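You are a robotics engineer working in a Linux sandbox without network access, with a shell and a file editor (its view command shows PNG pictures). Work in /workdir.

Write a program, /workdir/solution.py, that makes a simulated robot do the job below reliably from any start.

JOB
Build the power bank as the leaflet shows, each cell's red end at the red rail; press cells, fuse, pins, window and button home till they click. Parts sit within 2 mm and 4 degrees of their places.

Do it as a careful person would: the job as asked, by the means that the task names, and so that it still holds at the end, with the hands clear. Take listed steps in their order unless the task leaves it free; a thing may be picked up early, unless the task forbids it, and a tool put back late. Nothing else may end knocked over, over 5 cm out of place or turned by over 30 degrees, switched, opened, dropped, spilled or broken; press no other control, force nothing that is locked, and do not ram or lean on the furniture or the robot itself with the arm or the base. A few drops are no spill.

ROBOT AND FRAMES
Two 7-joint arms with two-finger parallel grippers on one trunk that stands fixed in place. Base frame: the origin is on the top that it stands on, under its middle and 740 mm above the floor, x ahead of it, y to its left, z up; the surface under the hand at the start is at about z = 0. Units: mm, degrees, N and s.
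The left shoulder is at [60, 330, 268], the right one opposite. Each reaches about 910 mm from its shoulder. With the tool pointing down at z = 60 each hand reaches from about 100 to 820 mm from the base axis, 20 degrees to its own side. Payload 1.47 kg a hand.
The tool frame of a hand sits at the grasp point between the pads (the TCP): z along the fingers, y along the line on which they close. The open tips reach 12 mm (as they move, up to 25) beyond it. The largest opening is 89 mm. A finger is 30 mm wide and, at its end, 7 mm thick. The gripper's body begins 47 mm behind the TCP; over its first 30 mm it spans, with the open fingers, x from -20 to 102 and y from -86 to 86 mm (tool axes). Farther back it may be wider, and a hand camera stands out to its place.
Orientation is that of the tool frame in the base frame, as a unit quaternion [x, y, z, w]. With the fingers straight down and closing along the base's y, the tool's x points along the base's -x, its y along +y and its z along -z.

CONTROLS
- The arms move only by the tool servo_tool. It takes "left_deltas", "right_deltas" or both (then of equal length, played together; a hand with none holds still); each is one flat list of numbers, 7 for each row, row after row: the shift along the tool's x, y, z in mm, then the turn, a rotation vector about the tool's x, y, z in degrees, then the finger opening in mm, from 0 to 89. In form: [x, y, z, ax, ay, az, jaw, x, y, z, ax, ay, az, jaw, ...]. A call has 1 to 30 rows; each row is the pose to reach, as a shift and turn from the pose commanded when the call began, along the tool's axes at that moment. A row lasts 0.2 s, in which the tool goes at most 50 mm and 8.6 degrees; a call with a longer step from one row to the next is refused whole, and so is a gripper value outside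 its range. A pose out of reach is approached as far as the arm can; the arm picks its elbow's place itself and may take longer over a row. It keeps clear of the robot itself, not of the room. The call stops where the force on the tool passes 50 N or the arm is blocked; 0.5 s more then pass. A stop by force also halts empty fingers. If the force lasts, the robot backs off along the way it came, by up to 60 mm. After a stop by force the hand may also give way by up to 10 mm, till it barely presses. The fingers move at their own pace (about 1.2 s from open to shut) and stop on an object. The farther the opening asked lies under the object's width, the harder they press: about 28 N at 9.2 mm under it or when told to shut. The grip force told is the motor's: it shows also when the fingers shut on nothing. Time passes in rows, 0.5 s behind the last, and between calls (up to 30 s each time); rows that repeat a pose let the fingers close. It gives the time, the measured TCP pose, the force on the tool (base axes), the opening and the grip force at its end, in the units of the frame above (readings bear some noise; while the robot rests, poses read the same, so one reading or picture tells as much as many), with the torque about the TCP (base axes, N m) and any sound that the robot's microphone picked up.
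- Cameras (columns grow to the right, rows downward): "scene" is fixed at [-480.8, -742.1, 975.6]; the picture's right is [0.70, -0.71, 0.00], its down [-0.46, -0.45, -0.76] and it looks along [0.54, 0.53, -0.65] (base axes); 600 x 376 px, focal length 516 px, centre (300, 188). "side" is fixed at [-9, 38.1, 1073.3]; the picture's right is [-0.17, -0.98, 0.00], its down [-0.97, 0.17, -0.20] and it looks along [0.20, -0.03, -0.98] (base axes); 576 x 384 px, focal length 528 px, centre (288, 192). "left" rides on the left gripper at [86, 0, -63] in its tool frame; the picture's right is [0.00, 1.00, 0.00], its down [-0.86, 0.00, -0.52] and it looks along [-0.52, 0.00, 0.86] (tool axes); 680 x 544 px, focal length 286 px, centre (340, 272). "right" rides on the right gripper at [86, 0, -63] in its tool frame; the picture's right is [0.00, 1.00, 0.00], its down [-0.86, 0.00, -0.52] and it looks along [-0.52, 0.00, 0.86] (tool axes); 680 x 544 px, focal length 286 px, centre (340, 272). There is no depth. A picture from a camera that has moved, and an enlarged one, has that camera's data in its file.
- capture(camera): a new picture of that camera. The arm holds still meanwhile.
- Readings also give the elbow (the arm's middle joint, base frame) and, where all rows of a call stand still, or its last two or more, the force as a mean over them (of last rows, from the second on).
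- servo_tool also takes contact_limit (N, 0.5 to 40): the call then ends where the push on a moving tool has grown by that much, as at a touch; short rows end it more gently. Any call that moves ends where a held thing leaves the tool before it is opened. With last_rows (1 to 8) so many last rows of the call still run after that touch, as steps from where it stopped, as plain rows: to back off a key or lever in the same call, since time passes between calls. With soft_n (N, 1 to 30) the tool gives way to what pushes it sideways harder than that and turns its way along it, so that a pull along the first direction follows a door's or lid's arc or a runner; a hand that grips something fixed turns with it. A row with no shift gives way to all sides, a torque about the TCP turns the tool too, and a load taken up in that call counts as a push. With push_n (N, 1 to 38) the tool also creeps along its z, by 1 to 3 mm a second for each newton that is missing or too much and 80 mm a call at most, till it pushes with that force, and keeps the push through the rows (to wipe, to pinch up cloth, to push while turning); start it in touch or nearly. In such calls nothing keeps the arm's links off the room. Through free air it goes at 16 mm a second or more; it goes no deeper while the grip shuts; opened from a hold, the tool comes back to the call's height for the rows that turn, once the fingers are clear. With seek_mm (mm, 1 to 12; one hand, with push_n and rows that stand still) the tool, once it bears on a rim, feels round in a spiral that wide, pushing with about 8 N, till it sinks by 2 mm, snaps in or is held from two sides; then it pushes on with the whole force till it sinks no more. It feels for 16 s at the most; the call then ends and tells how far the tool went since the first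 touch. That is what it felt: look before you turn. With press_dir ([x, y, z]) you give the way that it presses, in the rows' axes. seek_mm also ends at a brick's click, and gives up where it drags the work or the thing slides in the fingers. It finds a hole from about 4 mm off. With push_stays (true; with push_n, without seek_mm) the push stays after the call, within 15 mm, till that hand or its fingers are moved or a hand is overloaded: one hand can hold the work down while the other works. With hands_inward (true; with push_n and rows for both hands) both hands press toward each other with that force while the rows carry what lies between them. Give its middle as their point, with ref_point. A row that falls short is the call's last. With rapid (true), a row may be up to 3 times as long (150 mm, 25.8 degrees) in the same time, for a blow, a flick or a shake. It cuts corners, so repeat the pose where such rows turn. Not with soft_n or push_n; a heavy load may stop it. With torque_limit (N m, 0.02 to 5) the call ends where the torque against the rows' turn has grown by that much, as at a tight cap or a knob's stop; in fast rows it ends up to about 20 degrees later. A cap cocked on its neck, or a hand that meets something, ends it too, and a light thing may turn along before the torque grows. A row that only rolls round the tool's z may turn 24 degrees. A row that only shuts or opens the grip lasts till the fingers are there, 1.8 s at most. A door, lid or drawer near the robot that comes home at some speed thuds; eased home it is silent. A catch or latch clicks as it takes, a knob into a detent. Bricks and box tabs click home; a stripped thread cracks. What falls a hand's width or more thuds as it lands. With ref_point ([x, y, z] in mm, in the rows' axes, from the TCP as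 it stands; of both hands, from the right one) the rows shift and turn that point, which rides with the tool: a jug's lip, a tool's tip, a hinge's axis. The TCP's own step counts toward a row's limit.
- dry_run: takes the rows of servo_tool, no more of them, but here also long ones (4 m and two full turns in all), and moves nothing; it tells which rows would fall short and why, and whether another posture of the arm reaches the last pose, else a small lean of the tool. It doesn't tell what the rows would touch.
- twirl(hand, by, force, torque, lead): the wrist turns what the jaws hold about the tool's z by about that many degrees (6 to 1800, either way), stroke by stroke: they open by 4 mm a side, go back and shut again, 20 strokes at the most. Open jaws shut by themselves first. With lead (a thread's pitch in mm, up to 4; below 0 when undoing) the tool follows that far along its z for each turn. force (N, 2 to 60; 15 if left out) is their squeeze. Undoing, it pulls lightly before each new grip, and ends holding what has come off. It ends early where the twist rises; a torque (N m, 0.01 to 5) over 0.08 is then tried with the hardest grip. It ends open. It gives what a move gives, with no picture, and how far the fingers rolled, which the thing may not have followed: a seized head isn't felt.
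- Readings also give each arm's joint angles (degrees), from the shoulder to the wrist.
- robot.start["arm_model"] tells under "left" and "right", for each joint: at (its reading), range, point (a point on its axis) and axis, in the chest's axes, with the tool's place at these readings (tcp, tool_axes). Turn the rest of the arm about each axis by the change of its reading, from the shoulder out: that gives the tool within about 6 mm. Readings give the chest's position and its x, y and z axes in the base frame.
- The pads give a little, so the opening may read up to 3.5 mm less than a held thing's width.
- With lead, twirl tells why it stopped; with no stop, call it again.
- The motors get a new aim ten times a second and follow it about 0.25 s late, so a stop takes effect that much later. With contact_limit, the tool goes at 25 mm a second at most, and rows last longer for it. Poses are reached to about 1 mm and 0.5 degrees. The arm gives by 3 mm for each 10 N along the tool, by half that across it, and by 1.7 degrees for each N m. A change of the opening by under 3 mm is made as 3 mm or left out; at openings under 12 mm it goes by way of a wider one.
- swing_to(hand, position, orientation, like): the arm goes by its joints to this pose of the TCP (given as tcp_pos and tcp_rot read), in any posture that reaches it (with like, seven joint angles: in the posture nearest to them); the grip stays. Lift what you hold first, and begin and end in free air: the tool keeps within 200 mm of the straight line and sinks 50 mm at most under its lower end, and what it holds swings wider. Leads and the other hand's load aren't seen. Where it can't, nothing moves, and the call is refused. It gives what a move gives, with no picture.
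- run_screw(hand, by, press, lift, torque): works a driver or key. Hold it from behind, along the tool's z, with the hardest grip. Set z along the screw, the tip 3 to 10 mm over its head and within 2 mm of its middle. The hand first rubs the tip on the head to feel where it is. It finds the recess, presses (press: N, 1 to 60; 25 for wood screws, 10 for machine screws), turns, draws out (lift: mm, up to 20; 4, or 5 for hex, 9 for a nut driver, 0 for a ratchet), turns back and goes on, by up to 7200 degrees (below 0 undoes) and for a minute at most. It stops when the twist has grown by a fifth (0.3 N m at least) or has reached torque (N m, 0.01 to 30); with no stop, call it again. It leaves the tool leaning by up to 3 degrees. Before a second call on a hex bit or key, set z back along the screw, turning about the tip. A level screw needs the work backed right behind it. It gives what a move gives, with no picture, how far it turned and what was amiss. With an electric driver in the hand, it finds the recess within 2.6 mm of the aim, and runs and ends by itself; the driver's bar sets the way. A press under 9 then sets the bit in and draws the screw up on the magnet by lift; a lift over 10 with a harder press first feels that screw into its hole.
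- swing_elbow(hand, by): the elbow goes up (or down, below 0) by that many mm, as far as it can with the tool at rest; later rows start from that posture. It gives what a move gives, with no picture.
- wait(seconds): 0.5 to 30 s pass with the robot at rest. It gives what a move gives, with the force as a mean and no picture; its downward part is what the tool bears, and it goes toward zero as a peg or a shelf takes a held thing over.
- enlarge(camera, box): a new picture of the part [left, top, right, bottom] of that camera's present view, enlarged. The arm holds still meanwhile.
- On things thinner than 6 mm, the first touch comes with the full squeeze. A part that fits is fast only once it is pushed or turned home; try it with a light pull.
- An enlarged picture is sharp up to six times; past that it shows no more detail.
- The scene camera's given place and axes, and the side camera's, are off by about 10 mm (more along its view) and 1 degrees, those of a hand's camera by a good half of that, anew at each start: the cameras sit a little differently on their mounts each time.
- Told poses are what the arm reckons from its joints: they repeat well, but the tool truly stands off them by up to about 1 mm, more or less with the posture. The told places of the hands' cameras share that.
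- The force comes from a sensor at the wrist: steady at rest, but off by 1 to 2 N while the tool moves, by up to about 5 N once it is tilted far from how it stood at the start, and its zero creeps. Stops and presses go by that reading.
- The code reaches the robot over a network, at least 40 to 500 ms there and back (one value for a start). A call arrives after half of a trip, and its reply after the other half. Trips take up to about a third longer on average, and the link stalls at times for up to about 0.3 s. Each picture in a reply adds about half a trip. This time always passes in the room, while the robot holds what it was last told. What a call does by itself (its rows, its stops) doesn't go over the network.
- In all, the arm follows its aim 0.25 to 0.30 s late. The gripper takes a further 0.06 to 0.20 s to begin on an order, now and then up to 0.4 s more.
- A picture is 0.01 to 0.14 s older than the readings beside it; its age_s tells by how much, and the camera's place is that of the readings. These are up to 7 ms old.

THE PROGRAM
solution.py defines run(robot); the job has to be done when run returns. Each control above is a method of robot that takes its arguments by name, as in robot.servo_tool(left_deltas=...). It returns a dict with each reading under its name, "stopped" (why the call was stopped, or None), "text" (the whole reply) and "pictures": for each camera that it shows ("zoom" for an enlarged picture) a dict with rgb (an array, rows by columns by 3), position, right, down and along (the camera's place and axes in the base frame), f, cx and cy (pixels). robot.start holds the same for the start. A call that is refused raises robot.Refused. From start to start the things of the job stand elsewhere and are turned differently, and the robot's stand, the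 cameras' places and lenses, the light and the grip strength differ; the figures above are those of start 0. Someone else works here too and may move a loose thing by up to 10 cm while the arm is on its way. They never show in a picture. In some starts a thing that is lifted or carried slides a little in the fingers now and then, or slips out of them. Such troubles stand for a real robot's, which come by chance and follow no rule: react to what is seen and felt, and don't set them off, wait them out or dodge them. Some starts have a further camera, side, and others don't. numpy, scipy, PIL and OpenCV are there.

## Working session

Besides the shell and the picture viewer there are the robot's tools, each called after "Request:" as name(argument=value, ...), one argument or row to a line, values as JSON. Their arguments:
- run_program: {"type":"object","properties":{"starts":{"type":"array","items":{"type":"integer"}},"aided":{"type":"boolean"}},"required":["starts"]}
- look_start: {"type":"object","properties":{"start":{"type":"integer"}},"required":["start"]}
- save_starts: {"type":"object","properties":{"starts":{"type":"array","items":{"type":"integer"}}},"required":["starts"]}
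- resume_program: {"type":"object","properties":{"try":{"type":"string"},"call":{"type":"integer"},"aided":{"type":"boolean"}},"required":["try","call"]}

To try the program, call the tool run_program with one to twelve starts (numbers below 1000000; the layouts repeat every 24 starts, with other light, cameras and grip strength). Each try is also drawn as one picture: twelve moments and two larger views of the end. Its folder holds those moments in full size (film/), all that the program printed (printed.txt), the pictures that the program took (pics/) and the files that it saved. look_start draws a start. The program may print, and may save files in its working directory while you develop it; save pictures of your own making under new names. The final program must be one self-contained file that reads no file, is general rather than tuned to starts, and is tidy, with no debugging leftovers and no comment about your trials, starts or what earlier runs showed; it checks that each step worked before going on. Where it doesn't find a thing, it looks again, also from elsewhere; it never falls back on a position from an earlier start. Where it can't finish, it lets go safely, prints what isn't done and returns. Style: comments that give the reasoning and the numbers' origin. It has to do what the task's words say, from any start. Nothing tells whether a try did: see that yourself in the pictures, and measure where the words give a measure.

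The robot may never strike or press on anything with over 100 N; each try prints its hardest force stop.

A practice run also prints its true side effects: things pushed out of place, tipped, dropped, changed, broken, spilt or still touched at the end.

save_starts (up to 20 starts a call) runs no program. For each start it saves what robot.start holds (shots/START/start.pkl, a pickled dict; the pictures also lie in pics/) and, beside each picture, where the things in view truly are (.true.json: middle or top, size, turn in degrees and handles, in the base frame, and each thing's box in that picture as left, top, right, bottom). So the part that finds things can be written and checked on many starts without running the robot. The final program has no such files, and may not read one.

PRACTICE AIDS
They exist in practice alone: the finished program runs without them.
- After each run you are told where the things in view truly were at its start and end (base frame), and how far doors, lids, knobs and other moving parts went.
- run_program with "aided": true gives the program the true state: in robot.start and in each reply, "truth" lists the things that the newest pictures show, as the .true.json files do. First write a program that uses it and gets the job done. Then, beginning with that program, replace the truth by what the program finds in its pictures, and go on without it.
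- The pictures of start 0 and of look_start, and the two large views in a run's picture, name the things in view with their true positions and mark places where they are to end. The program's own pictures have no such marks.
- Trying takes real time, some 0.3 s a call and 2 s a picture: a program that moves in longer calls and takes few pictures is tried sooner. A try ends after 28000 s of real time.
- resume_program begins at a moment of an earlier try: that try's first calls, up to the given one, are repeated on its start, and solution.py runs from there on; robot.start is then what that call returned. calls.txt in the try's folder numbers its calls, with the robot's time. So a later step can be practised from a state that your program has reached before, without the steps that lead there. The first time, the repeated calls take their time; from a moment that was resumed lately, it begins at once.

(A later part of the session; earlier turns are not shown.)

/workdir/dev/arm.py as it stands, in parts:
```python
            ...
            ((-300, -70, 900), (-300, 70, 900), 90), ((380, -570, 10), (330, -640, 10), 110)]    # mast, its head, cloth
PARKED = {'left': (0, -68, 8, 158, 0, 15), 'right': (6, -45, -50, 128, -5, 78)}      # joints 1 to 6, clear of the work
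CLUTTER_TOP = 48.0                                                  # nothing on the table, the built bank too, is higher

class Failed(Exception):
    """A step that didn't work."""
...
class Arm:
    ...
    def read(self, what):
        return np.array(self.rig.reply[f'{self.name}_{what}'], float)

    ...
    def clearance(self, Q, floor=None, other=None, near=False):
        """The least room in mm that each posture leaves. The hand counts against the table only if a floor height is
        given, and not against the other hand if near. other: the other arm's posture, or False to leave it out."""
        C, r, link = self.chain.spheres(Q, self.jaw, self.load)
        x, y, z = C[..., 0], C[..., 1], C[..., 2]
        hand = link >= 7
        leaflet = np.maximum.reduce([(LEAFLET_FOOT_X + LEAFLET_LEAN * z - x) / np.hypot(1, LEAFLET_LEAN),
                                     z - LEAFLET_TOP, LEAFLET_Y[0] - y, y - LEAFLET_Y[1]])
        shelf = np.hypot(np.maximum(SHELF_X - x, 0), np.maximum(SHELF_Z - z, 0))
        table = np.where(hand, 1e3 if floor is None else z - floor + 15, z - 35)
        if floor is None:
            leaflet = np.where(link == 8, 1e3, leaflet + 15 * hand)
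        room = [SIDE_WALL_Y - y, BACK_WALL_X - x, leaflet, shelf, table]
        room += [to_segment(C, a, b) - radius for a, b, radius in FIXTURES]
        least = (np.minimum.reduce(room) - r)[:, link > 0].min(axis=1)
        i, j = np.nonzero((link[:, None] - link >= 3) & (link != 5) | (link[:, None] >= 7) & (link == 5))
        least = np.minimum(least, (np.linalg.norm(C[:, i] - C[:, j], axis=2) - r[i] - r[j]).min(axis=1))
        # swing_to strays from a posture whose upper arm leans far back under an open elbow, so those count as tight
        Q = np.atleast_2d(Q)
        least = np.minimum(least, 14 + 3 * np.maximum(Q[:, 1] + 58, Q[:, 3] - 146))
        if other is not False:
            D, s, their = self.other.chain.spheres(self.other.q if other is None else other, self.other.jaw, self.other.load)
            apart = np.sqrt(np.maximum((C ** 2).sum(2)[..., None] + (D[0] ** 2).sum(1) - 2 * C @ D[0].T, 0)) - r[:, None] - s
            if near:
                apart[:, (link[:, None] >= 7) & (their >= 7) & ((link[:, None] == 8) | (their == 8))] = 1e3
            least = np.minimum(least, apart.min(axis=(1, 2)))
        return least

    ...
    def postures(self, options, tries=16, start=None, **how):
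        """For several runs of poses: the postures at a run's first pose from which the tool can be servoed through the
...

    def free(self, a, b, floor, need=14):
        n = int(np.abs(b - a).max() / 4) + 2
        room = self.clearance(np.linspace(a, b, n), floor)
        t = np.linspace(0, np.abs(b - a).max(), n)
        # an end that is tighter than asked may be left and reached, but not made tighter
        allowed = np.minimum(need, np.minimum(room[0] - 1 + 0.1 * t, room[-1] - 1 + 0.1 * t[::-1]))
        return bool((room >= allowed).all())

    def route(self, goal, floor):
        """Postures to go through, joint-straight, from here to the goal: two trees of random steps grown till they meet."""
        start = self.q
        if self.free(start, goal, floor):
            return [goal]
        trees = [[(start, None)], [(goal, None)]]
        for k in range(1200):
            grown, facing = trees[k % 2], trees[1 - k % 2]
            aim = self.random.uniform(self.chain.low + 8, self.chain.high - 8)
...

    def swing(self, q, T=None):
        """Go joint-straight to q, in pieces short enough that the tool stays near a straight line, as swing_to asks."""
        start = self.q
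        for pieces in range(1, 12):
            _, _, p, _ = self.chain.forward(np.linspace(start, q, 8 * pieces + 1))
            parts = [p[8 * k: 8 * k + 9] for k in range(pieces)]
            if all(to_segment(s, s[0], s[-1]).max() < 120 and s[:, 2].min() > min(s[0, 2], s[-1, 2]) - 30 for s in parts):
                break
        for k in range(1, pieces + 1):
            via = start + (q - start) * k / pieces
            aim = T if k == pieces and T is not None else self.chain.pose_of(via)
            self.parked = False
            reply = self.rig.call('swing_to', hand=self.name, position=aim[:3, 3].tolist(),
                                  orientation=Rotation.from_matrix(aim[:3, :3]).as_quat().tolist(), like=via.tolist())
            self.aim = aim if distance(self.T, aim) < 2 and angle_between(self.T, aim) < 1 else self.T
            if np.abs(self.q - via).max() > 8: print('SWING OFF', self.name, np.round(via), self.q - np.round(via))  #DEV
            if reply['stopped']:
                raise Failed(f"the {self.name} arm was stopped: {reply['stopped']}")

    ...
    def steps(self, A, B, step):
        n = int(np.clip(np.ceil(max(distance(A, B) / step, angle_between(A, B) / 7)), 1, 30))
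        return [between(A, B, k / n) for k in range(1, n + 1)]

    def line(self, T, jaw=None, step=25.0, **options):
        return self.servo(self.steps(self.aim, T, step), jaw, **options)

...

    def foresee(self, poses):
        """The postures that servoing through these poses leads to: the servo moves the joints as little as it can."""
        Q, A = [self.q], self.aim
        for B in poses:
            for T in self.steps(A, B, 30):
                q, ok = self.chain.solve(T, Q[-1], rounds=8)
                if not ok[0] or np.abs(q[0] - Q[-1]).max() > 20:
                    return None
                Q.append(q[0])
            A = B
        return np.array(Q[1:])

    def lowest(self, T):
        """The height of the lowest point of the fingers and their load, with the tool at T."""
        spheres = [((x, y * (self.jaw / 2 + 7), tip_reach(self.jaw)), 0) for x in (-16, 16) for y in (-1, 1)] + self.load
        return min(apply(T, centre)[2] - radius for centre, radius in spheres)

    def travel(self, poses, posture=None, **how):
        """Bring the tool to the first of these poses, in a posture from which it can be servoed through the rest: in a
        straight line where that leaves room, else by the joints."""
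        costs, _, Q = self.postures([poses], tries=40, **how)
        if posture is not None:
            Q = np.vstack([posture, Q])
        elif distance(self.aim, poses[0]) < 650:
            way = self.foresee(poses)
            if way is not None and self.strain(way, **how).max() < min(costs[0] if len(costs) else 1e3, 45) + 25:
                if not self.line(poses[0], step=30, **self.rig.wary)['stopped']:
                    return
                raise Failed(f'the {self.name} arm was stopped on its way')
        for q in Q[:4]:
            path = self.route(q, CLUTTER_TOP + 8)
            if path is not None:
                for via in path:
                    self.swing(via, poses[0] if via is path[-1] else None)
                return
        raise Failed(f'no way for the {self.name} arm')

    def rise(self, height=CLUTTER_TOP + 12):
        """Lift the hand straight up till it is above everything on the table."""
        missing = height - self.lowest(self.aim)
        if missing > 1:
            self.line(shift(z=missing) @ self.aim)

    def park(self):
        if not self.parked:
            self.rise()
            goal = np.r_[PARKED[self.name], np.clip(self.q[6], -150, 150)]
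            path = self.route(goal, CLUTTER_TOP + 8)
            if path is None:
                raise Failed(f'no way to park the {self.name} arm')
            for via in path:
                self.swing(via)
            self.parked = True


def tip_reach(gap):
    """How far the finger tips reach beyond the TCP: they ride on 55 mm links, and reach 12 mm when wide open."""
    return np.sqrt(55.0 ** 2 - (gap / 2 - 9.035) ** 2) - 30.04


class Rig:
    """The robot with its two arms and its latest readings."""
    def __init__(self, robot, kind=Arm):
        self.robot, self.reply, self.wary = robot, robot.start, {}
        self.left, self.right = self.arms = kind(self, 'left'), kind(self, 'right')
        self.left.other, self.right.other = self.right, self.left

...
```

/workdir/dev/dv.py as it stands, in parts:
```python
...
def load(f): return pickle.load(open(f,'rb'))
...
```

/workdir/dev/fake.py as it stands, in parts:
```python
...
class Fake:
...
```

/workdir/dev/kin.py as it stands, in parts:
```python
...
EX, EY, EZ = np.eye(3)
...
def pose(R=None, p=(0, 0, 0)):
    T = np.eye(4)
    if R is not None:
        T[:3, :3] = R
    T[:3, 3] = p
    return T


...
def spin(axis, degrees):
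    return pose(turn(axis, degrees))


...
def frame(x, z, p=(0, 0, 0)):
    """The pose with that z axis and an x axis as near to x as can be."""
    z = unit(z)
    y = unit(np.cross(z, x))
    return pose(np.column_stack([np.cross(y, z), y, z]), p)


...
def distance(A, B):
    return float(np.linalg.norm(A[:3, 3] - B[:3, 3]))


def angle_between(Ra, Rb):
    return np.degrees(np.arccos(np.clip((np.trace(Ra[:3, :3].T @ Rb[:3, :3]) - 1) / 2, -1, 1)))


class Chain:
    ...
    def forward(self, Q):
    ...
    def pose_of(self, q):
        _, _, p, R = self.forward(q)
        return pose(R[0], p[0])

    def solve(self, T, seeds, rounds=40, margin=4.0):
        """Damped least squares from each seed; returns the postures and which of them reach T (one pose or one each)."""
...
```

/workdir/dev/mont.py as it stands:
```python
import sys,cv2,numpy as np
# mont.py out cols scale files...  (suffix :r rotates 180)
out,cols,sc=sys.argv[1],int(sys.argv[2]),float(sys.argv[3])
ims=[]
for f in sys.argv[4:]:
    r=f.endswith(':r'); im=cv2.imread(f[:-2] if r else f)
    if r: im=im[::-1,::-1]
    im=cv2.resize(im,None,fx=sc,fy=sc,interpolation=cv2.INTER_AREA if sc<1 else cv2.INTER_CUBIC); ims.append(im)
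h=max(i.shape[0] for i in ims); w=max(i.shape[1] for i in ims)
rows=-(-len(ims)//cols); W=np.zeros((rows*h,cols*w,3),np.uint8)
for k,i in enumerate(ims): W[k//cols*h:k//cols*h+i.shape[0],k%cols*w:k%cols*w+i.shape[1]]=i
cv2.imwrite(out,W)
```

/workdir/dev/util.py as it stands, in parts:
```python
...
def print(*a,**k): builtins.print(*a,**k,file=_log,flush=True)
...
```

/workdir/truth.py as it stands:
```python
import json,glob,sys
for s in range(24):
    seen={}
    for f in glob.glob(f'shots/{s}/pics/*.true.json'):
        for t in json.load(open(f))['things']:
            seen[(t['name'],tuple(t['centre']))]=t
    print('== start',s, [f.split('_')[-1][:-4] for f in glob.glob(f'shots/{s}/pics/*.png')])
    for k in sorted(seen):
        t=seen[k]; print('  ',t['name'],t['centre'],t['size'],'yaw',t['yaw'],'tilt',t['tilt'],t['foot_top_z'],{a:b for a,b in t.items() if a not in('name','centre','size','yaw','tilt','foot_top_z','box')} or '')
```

View /tmp/a.png

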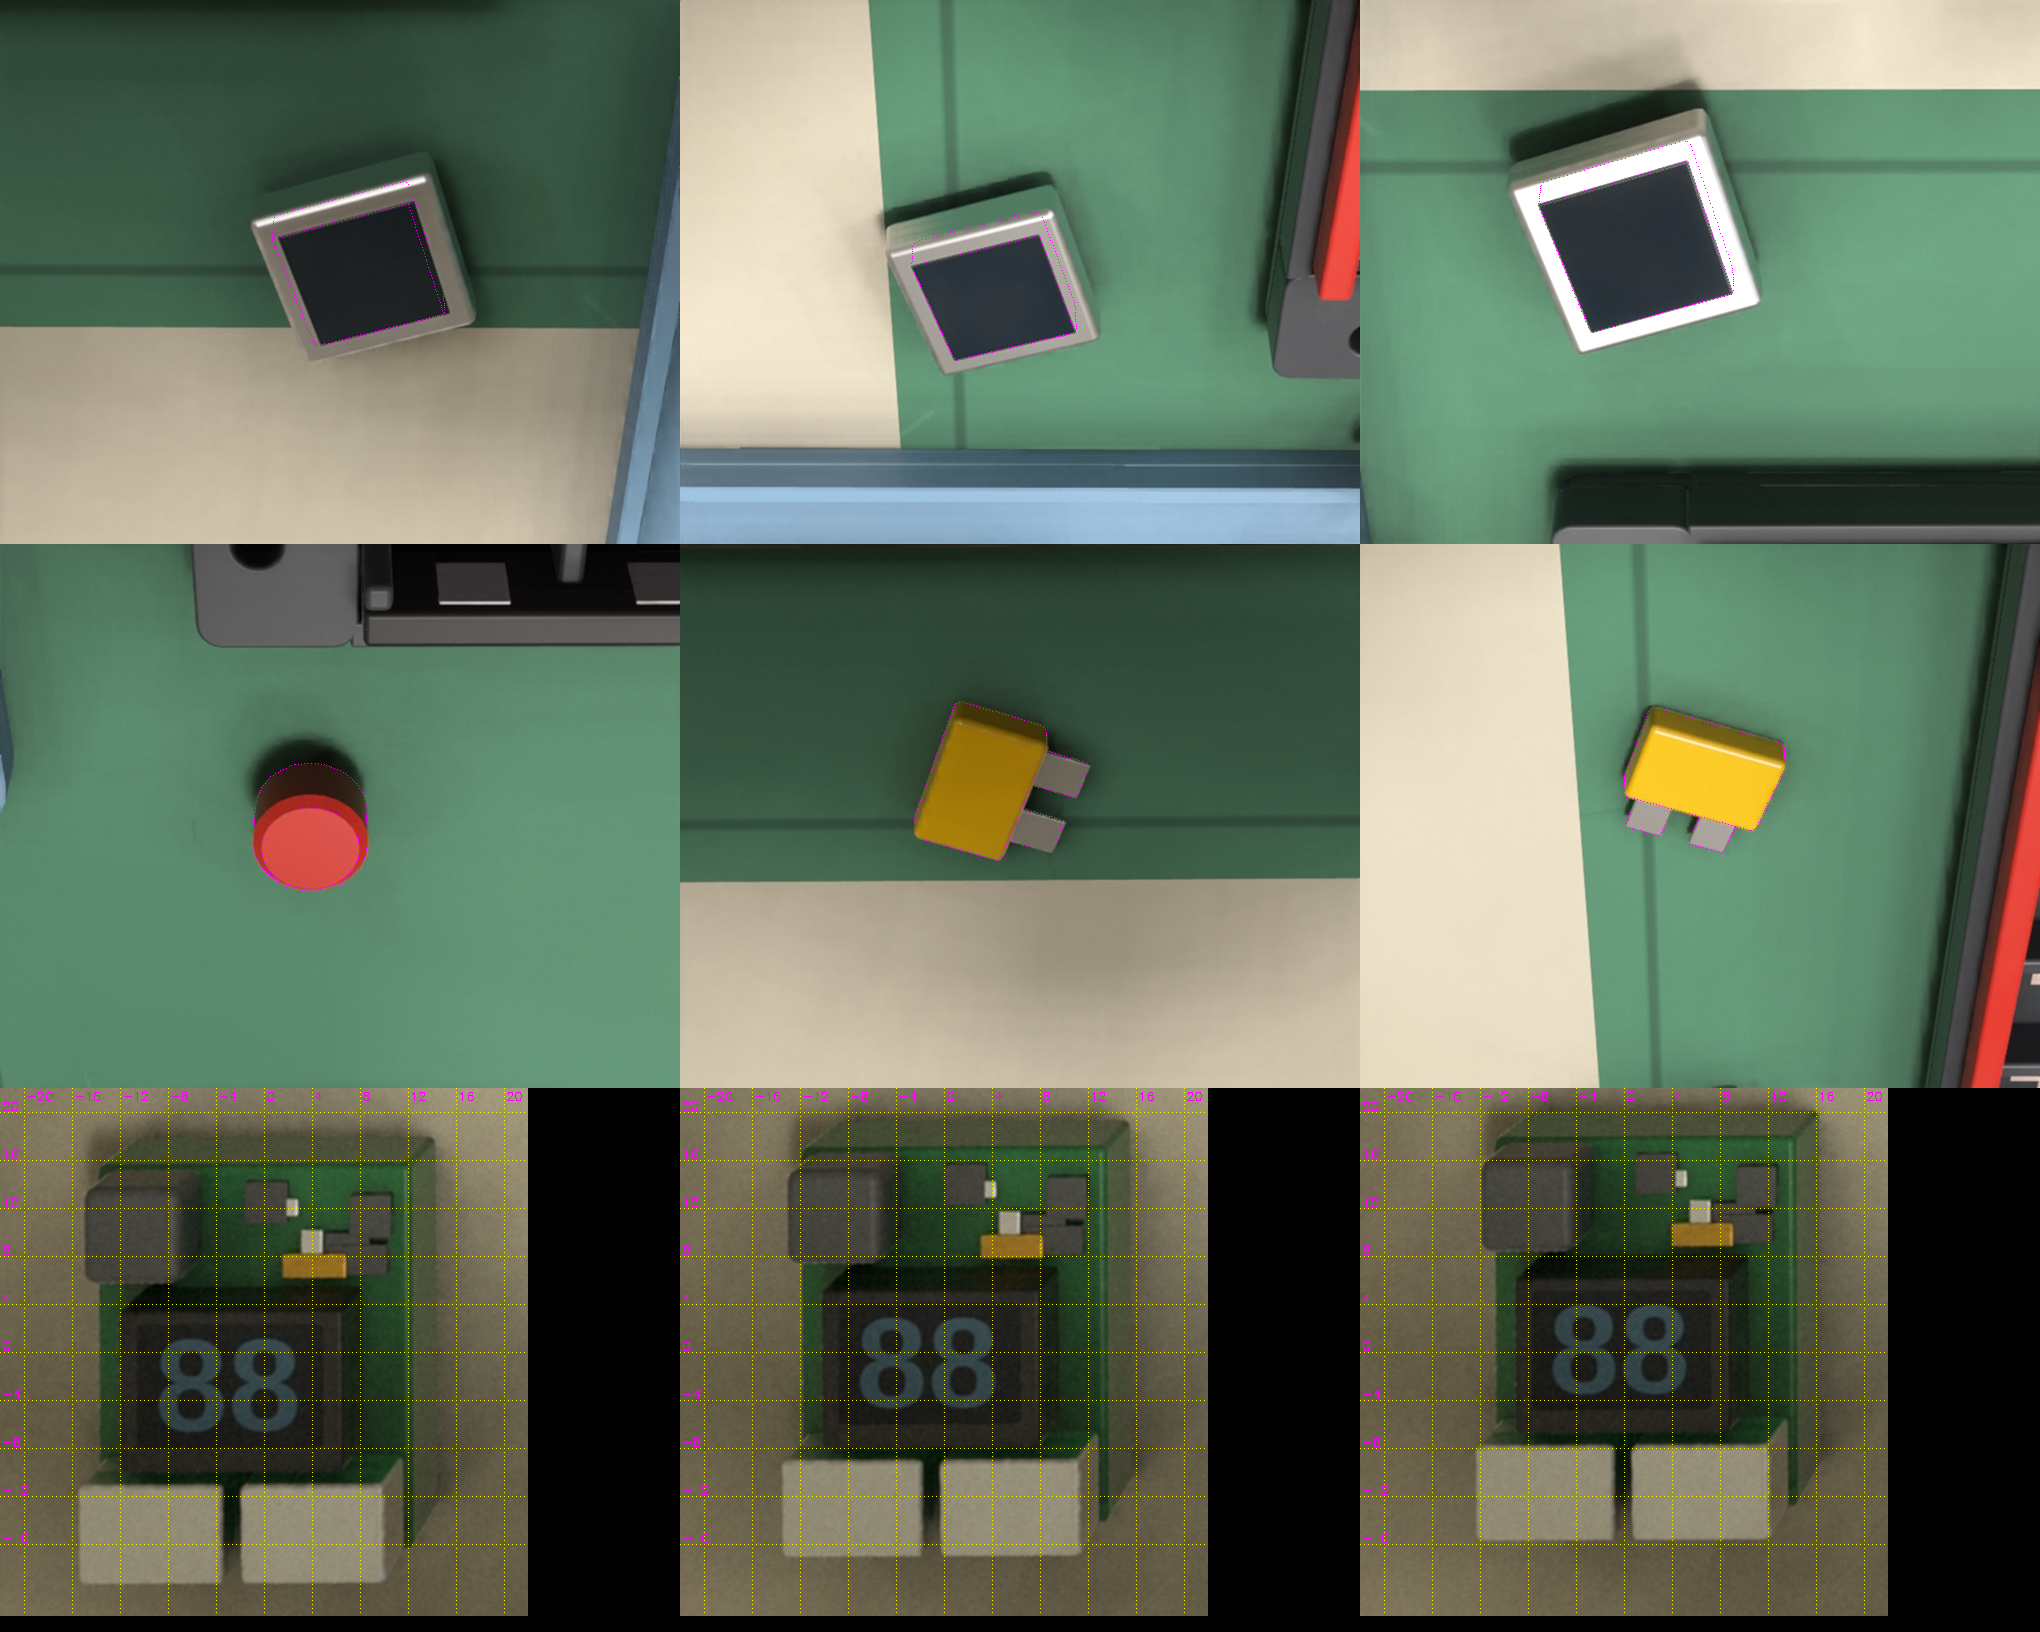

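```bash
cd /workdir; python3 truth.py | grep fuse | awk '{$1=$1};1' | cut -c10- | grep -v "tilt 90"; cd dev; python3 - <<'EOF'
import re
s=open('arm.py').read()
s=s.replace("""PARKED = {'left': (0, -68, 8, 158, 0, 15), 'right': (6, -45, -50, 128, -5, 78)}      # joints 1 to 6, clear of the work
""","""PARKED = {'left': (-26, -37, 18, 152, 28, 36, 90), 'right': (6, -45, -50, 128, -5, 78, -90)}       # clear of the work
""")
s=s.replace("""        # swing_to strays from a posture whose upper arm leans far back under an open elbow, so those count as tight
        Q = np.atleast_2d(Q)
        least = np.minimum(least, 14 + 3 * np.maximum(Q[:, 1] + 58, Q[:, 3] - 146))
""","")
a=s.index("    def free(self"); b=s.index("    def route(self")
s=s[:a]+'''    def swingable(self, Q):
        """Whether swing_to will keep to each posture: it looks for another where the hand is high, a joint is near its
        end, the wrist is nearly straight, or the upper arm leans far out or far back under an open elbow."""
        Q = np.atleast_2d(Q)
        slack = np.minimum(Q - self.chain.low, self.chain.high - Q).min(axis=1)
        return ((self.chain.forward(Q)[2][:, 2] < 390) & (slack > 15) & (Q[:, 5] > 25) & (np.abs(Q[:, 1]) < 90)
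                & (Q[:, 1] > np.minimum(-55, 89 - Q[:, 3])))

    def strays(self, q):
        """The posture and those that swing_to may take for it: it moves the elbow's circle by up to 8 degrees."""
        P, A, p, _ = self.chain.forward(q)
        idle = np.linalg.svd(np.hstack([np.cross(A[0], p - P[0]), 200 * A[0]]).T)[2][-1]
        return q + np.outer((0, -8, 8), idle / np.abs(idle).max())

    def free(self, a, b, floor=CLUTTER_TOP + 8):
        """Whether a swing from a to b has room. A start that is tighter than asked may be left, but not made tighter."""
        t = np.linspace(0, np.abs(b - a).max(), int(np.abs(b - a).max() / 4) + 2)
        for end, need in zip(self.strays(b), (14, 5, 5)):
            room = self.clearance(np.linspace(a, end, len(t)), floor)
            if (room < np.minimum(need, room[0] - 2 + 0.1 * t)).any():
                return False
        return bool(self.swingable(np.linspace(a, b, 5)[1:]).all())

'''+s[b:]
a=s.index("    def route(self"); b=s.index("    def swing(self")
s=s[:a]+'''    def route(self, goal):
        """Postures to go through, joint-straight, from here to the goal: two trees of random steps grown till they meet."""
        start = self.q
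        if self.free(start, goal):
            return [goal]
        trees = [[(start, None)], [(goal, None)]]
        for k in range(900):
            grown, facing = trees[k % 2], trees[1 - k % 2]
            aim = start + (goal - start) * self.random.random() + self.random.normal(0, 8 + k / 8, 7)
            i = int(np.argmin([np.linalg.norm(q - aim) for q, _ in grown]))
            q = grown[i][0] + (aim - grown[i][0]) * min(1, 60 / np.linalg.norm(aim - grown[i][0]))
            if not self.swingable(q)[0] or self.clearance(q, CLUTTER_TOP + 8)[0] < 14 or not self.free(grown[i][0], q):
                continue
            grown.append((q, i))
            j = int(np.argmin([np.linalg.norm(p - q) for p, _ in facing]))
            if not self.free(*(q, facing[j][0])[::1 if k % 2 == 0 else -1]):
                continue
            halves = []
            for tree, i in zip(trees, (len(grown) - 1, j) if k % 2 == 0 else (j, len(grown) - 1)):
                halves.append([])
                while i is not None:
                    halves[-1].append(tree[i][0])
                    i = tree[i][1]
            path, short = halves[0][::-1] + halves[1], []
            while len(path) > 1:
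                i = next((i for i in range(len(path) - 1, 1, -1) if self.free(path[0], path[i])), 1)
                path = path[i:]
                short.append(path[0])
            return short
        return None

'''+s[b:]
s=s.replace("def swing(self, q, T=None):","def swing(self, q):").replace("aim = T if k == pieces and T is not None else self.chain.pose_of(via)","aim = self.chain.pose_of(via)")
a=s.index("    def foresee(self"); b=s.index("    def lowest(self")
s=s[:a]+'''    def foresee(self, poses, q=None):
        """The postures that servoing through these poses leads to, as far as it gets, and whether it gets through.
        The servo moves the joints as little as it can."""
        Q, A = ([self.q], self.aim) if q is None else ([q], self.chain.pose_of(q))
        for B in poses:
            for T in self.steps(A, B, 30):
                q, ok = self.chain.solve(T, Q[-1], rounds=8)
                if not ok[0] or np.abs(q[0] - Q[-1]).max() > 20:
                    return np.array(Q), False
                Q.append(q[0])
            A = B
        return np.array(Q), True

    def ease(self, q):
        """A posture fit for swinging that the servo links with q by a straight line, or None."""
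        T = self.chain.pose_of(q)
        T = T @ spin(EZ, np.clip(q[6], -150, 150) - q[6])
        for spot, lean in (((330, 150, 200), 0), ((400, 250, 220), 0), ((260, 60, 200), 0), ((330, 150, 200), 1)):
            axes = T if lean else frame(T[:3, 0] - 0.5 * T[:3, 2] * np.sign(T[2, 0]), -EZ)
            way, _ = self.foresee([pose(axes[:3, :3], np.multiply(spot, (1, self.chain.side, 1)))], q)
            room = self.clearance(way)
            for k in np.nonzero(self.swingable(way) & (np.minimum.accumulate(room) > min(8, room[0] - 2)))[0]:
                if (self.clearance(self.strays(way[k]), CLUTTER_TOP + 8) > (16, 8, 8)).all():
                    return way[k]
        return None

'''+s[b:]
a=s.index("    def travel(self"); b=s.index("    def rise(self")
s=s[:a]+'''    def glide(self, poses, limit=np.inf, **how):
        """Servo straight to the first of these poses, if all the way through the rest stays under that strain."""
        way, through = self.foresee(poses)
        strain = self.strain(way, **how)
        if not through or strain[-1] >= limit or strain[1:].max() >= max(limit + 30, strain[0] + 10):
            return False
        if distance(self.aim, poses[0]) > 0.5 or angle_between(self.aim, poses[0]) > 0.3:
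            if self.line(poses[0], step=30)['stopped']:
                raise Failed(f"the {self.name} arm was stopped on its way: {self.rig.reply['stopped']}")
        return True

    def swing_near(self, q):
        """Swing to q, or to a posture near it from which the servo can go on. False if there is no way."""
        goal, out = self.ease(q), self.ease(self.q)
        if goal is None:
            return False
        if out is not None and not self.free(self.q, goal):
            self.glide([self.chain.pose_of(out)])
        path = self.route(goal)
        for via in path or ():
            self.swing(via)
        return path is not None

    def travel(self, poses, **how):
        """Bring the tool to the first of these poses, in a posture from which it can be servoed through the rest: in a
        straight line where that leaves room, else by the joints."""
        self.rise()
        if self.glide(poses, 25, **how):
            return
        _, _, Q = self.postures([poses], tries=40, **how)
        if len(Q) and self.glide(poses, self.strain(Q[:1], **how)[0] + 25, **how):
            return
        tried = []
        for q in Q:
            if len(tried) < 5 and all(np.abs(q - p).max() > 12 for p in tried):
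                tried.append(q)
                if self.swing_near(q) and self.glide(poses, **how):
                    return
        if not self.glide(poses, **how):
            raise Failed(f'no way for the {self.name} arm')

'''+s[b:]
a=s.index("    def park(self"); b=s.index("def tip_reach")
s=s[:a]+'''    def park(self):
        if not self.parked:
            self.rise()
            goal = np.r_[PARKED[self.name][:6], np.clip(self.q[6], -140, 140)]
            if not (self.swing_near(goal) and self.glide([self.chain.pose_of(goal)])):
                raise Failed(f'no way to park the {self.name} arm')
            self.parked = True


'''+s[b:]
s=s.replace("self.robot, self.reply, self.wary = robot, robot.start, {}","self.robot, self.reply = robot, robot.start")
open('arm.py','w').write(s)
EOF
cat > t1.py <<'EOF'
from fake import *
rig=Rig(Fake(2)); L,R=rig.arms
for q in [(-26,-37,18,152,28,36),(-26,-37,18,156,28,33),(84,57,-117,125,48,90),(-20,-30,10,145,20,45),(-10,-25,0,140,20,50),(-15,-35,10,145,25,50)]:
    for j7 in (-140,0,90,140):
        qq=np.r_[q,j7].astype(float); print(qq,L.chain.pose_of(qq)[:3,3],L.chain.pose_of(qq)[:3,2],L.swingable(qq),L.clearance(L.strays(qq),56,other=False))
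q=np.array(PARKED['right'],float); print(R.swingable(q),R.clearance(R.strays(q),56,other=False))
print(L.swingable(L.q),R.swingable(R.q),L.clearance(L.q),R.clearance(R.q))
EOF
python3 t1.py
```

```text
 [243.0, 148.0, 15.0] [19.0, 5.0, 19.0] yaw -90.0 tilt 0 [6.0, 24.0]
 [248.0, 145.0, 15.0] [19.0, 5.0, 19.0] yaw -88.0 tilt 0 [6.0, 24.0]
 [238.0, 150.0, 15.0] [19.0, 5.0, 19.0] yaw -90.0 tilt 0 [6.0, 24.0]
 [215.0, 73.0, 9.0] [19.0, 5.0, 19.0] yaw -89.0 tilt 104 [4.0, 14.0]
 [238.0, 150.0, 15.0] [19.0, 5.0, 19.0] yaw -90.0 tilt 0 [6.0, 24.0]
 [151.0, 56.0, 7.0] [19.0, 5.0, 19.0] yaw 0.0 tilt 122 [0.0, 14.0]
[ -26.  -37.   18.  152.   28.   36. -140.] [459.5 369.4 272.1] [ 0.5 -0.  -0.9] [ True] [44.1 54.3 34.4]
[-26. -37.  18. 152.  28.  36.   0.] [459.6 369.5 272.1] [ 0.5 -0.  -0.9] [ True] [38.7 39.  34.4]
[-26. -37.  18. 152.  28.  36.  90.] [459.5 369.6 272.1] [ 0.5 -0.  -0.9] [ True] [21.2 21.5 21.7]
[-26. -37.  18. 152.  28.  36. 140.] [459.5 369.5 272.1] [ 0.5 -0.  -0.9] [ True] [32.6 32.9 33.2]
[ -26.  -37.   18.  156.   28.   33. -140.] [447.4 378.5 245.3] [ 0.5  0.  -0.9] [ True] [41.8 52.4 31.7]
[-26. -37.  18. 156.  28.  33.   0.] [447.6 378.5 245.4] [ 0.5  0.  -0.9] [ True] [31.3 31.7 31.7]
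[-26. -37.  18. 156.  28.  33.  90.] [447.5 378.6 245.3] [ 0.5  0.  -0.9] [ True] [14.1 14.5 14.7]
[-26. -37.  18. 156.  28.  33. 140.] [447.4 378.6 245.3] [ 0.5  0.  -0.9] [ True] [24.3 24.8 25. ]
[  84.   57. -117.  125.   48.   90. -140.] [447.2 382.8 252.2] [-0.  0. -1.] [ True] [50.6 50.9 51.4]
[  84.   57. -117.  125.   48.   90.    0.] [447.3 382.9 252.2] [-0.  0. -1.] [ True] [20.3 20.9 21.5]
[  84.   57. -117.  125.   48.   90.   90.] [447.2 382.9 252.2] [-0.  0. -1.] [ True] [29.  28.9 29.4]
[  84.   57. -117.  125.   48.   90.  140.] [447.2 382.9 252.2] [-0.  0. -1.] [ True] [19.7 19.9 20.4]
[ -20.  -30.   10.  145.   20.   45. -140.] [461.3 368.  268.1] [ 0.4 -0.1 -0.9] [ True] [19.9 27.  13. ]
[-20. -30.  10. 145.  20.  45.   0.] [461.5 368.1 268.2] [ 0.4 -0.1 -0.9] [ True] [19.9 27.  13. ]
[-20. -30.  10. 145.  20.  45.  90.] [461.4 368.2 268.1] [ 0.4 -0.1 -0.9] [ True] [15.4 15.5 13. ]
[-20. -30.  10. 145.  20.  45. 140.] [461.4 368.1 268.1] [ 0.4 -0.1 -0.9] [ True] [19.9 27.  13. ]
[ -10.  -25.    0.  140.   20.   50. -140.] [469.9 353.6 270.4] [ 0.3 -0.2 -0.9] [ True] [ 5.1 10.5 -0.2]
[-10. -25.   0. 140.  20.  50.   0.] [470.  353.6 270.4] [ 0.3 -0.2 -0.9] [ True] [ 5.1 10.5 -0.2]
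[-10. -25.   0. 140.  20.  50.  90.] [469.9 353.7 270.4] [ 0.3 -0.2 -0.9] [ True] [ 5.1 10.5 -0.2]
[-10. -25.   0. 140.  20.  50. 140.] [469.9 353.7 270.4] [ 0.3 -0.2 -0.9] [ True] [ 5.1 10.5 -0.2]
[ -15.  -35.   10.  145.   25.   50. -140.] [448.4 313.8 291.6] [ 0.4 -0.2 -0.9] [ True] [45.8 53.1 39. ]
[-15. -35.  10. 145.  25.  50.   0.] [448.5 313.9 291.7] [ 0.4 -0.2 -0.9] [ True] [45.8 53.1 39. ]
[-15. -35.  10. 145.  25.  50.  90.] [448.5 314.  291.6] [ 0.4 -0.2 -0.9] [ True] [45.8 53.1 39. ]
[-15. -35.  10. 145.  25.  50. 140.] [448.4 313.9 291.6] [ 0.4 -0.2 -0.9] [ True] [45.8 53.1 39. ]
[ True] [67.4 67.4 67.4]
[ True] [ True] [3.4] [21.4]
```

```bash
cd /workdir; ls runs/009_start2/*.png; python3 - <<'EOF'
import json,glob
for s in range(24):
    th=[t for f in glob.glob(f'shots/{s}/pics/*.true.json') for t in json.load(open(f))['things']]
    c=sorted({(t['centre'][1],t['centre'][0],t['yaw']) for t in th if t['name']=='round cell' and t['centre'][2]==14 and t['tilt']==0})
    f={tuple(t['centre'][:2]) for t in th if t['name']=='flat fuse' and t['tilt']==0}
    p={tuple(t['centre'][:2]) for t in th if t['name']=='corner pin' and t['tilt']==0}
    l={(*t['centre'][:2],t['yaw']) for t in th if 'lid' in t['name']}
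    pd=sorted({(*t['centre'][:2],t['yaw']) for t in th if 'pad' in t['name']})
    print(s,c[0],c[-1],len(c),f or '',p or '',l,pd)
EOF
python3 dev/mont.py /tmp/a.png 3 0.8 $(ls runs/009_start2/*.png | grep -v film | head -6)
```

```text
runs/009_start2/film.png
runs/009_start2/h0_2.png
runs/009_start2/h0_30.png
runs/009_start2/h1_2.png
runs/009_start2/h1_30.png
runs/009_start2/scene0.png
runs/009_start2/scene1.png
0 (95.0, 313.0, -90.0) (239.0, 313.0, 90.0) 4   {(306.0, -310.0, -90.0)} [(179.0, -310.0, -90.0), (224.0, -310.0, -90.0)]
1 (95.0, 313.0, -90.0) (275.0, 313.0, -90.0) 5   {(310.0, -312.0, -90.0)} [(183.0, -312.0, -90.0), (228.0, -312.0, -90.0)]
2 (95.0, 313.0, -90.0) (239.0, 313.0, 90.0) 5  {(187.0, 275.0)} {(318.0, -304.0, -89.0)} [(191.0, -307.0, -89.0), (236.0, -306.0, -89.0)]
3 (95.0, 313.0, -90.0) (203.0, 313.0, -90.0) 4   {(310.0, -312.0, -90.0)} [(183.0, -312.0, -90.0), (228.0, -312.0, -90.0)]
4 (95.0, 313.0, -90.0) (239.0, 313.0, 90.0) 5   {(310.0, -312.0, -90.0)} [(183.0, -312.0, -90.0), (228.0, -312.0, -90.0)]
5 (93.0, 318.0, -90.0) (201.0, 318.0, -90.0) 4 {(243.0, 148.0)}  {(310.0, -312.0, -90.0)} [(183.0, -312.0, -90.0), (228.0, -312.0, -90.0)]
6 (95.0, 313.0, -90.0) (275.0, 313.0, -90.0) 4  {(186.0, 140.0)} {(310.0, -312.0, -90.0)} [(183.0, -312.0, -90.0), (228.0, -312.0, -90.0)]
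7 (95.0, 313.0, -90.0) (239.0, 313.0, 90.0) 5   {(310.0, -312.0, -90.0)} [(183.0, -312.0, -90.0), (228.0, -312.0, -90.0)]
8 (95.0, 313.0, -90.0) (203.0, 313.0, -90.0) 4   {(310.0, -312.0, -90.0)} [(183.0, -312.0, -90.0), (228.0, -312.0, -90.0)]
9 (92.0, 325.0, -88.0) (272.0, 320.0, -88.0) 5 {(248.0, 145.0)}  {(310.0, -312.0, -90.0)} [(183.0, -312.0, -90.0), (228.0, -312.0, -90.0)]
10 (95.0, 313.0, -90.0) (239.0, 313.0, 90.0) 4   {(310.0, -312.0, -90.0)} [(183.0, -312.0, -90.0), (228.0, -312.0, -90.0)]
11 (95.0, 313.0, -90.0) (239.0, 313.0, 90.0) 5   {(310.0, -312.0, -90.0)} [(183.0, -312.0, -90.0), (228.0, -312.0, -90.0)]
12 (95.0, 313.0, -90.0) (239.0, 313.0, 90.0) 5   {(310.0, -312.0, -90.0)} [(183.0, -312.0, -90.0), (228.0, -312.0, -90.0)]
13 (95.0, 313.0, -90.0) (239.0, 313.0, 90.0) 5   {(311.0, -305.0, -88.0)} [(184.0, -310.0, -88.0), (229.0, -308.0, -88.0)]
14 (95.0, 313.0, -90.0) (203.0, 313.0, -90.0) 4   {(314.0, -311.0, -90.0)} [(187.0, -312.0, -90.0), (232.0, -311.0, -90.0)]
15 (95.0, 313.0, -90.0) (275.0, 313.0, -90.0) 6 {(238.0, 150.0)}  {(310.0, -312.0, -90.0)} [(183.0, -312.0, -90.0), (228.0, -312.0, -90.0)]
16 (95.0, 313.0, -90.0) (239.0, 313.0, 90.0) 5   {(310.0, -312.0, -90.0)} [(183.0, -312.0, -90.0), (228.0, -312.0, -90.0)]
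17 (126.0, 307.0, 92.0) (270.0, 303.0, -88.0) 4   {(310.0, -312.0, -90.0)} [(183.0, -312.0, -90.0), (228.0, -312.0, -90.0)]
18 (95.0, 313.0, -90.0) (275.0, 313.0, -90.0) 5   {(310.0, -312.0, -90.0)} [(183.0, -312.0, -90.0), (228.0, -312.0, -90.0)]
19 (131.0, 313.0, 90.0) (275.0, 313.0, -90.0) 5   {(310.0, -312.0, -90.0)} [(183.0, -312.0, -90.0), (228.0, -312.0, -90.0)]
20 (95.0, 313.0, -90.0) (275.0, 313.0, -90.0) 6 {(238.0, 150.0)}  {(310.0, -312.0, -90.0)} [(183.0, -312.0, -90.0), (228.0, -312.0, -90.0)]
21 (131.0, 313.0, 90.0) (239.0, 313.0, 90.0) 4   {(310.0, -312.0, -90.0)} [(183.0, -312.0, -90.0), (228.0, -312.0, -90.0)]
22 (95.0, 313.0, -90.0) (239.0, 313.0, 90.0) 5   {(310.0, -312.0, -90.0)} [(183.0, -312.0, -90.0), (228.0, -312.0, -90.0)]
23 (95.0, 313.0, -90.0) (239.0, 313.0, 90.0) 5   {(310.0, -312.0, -90.0)} [(183.0, -312.0, -90.0), (228.0, -312.0, -90.0)]
```

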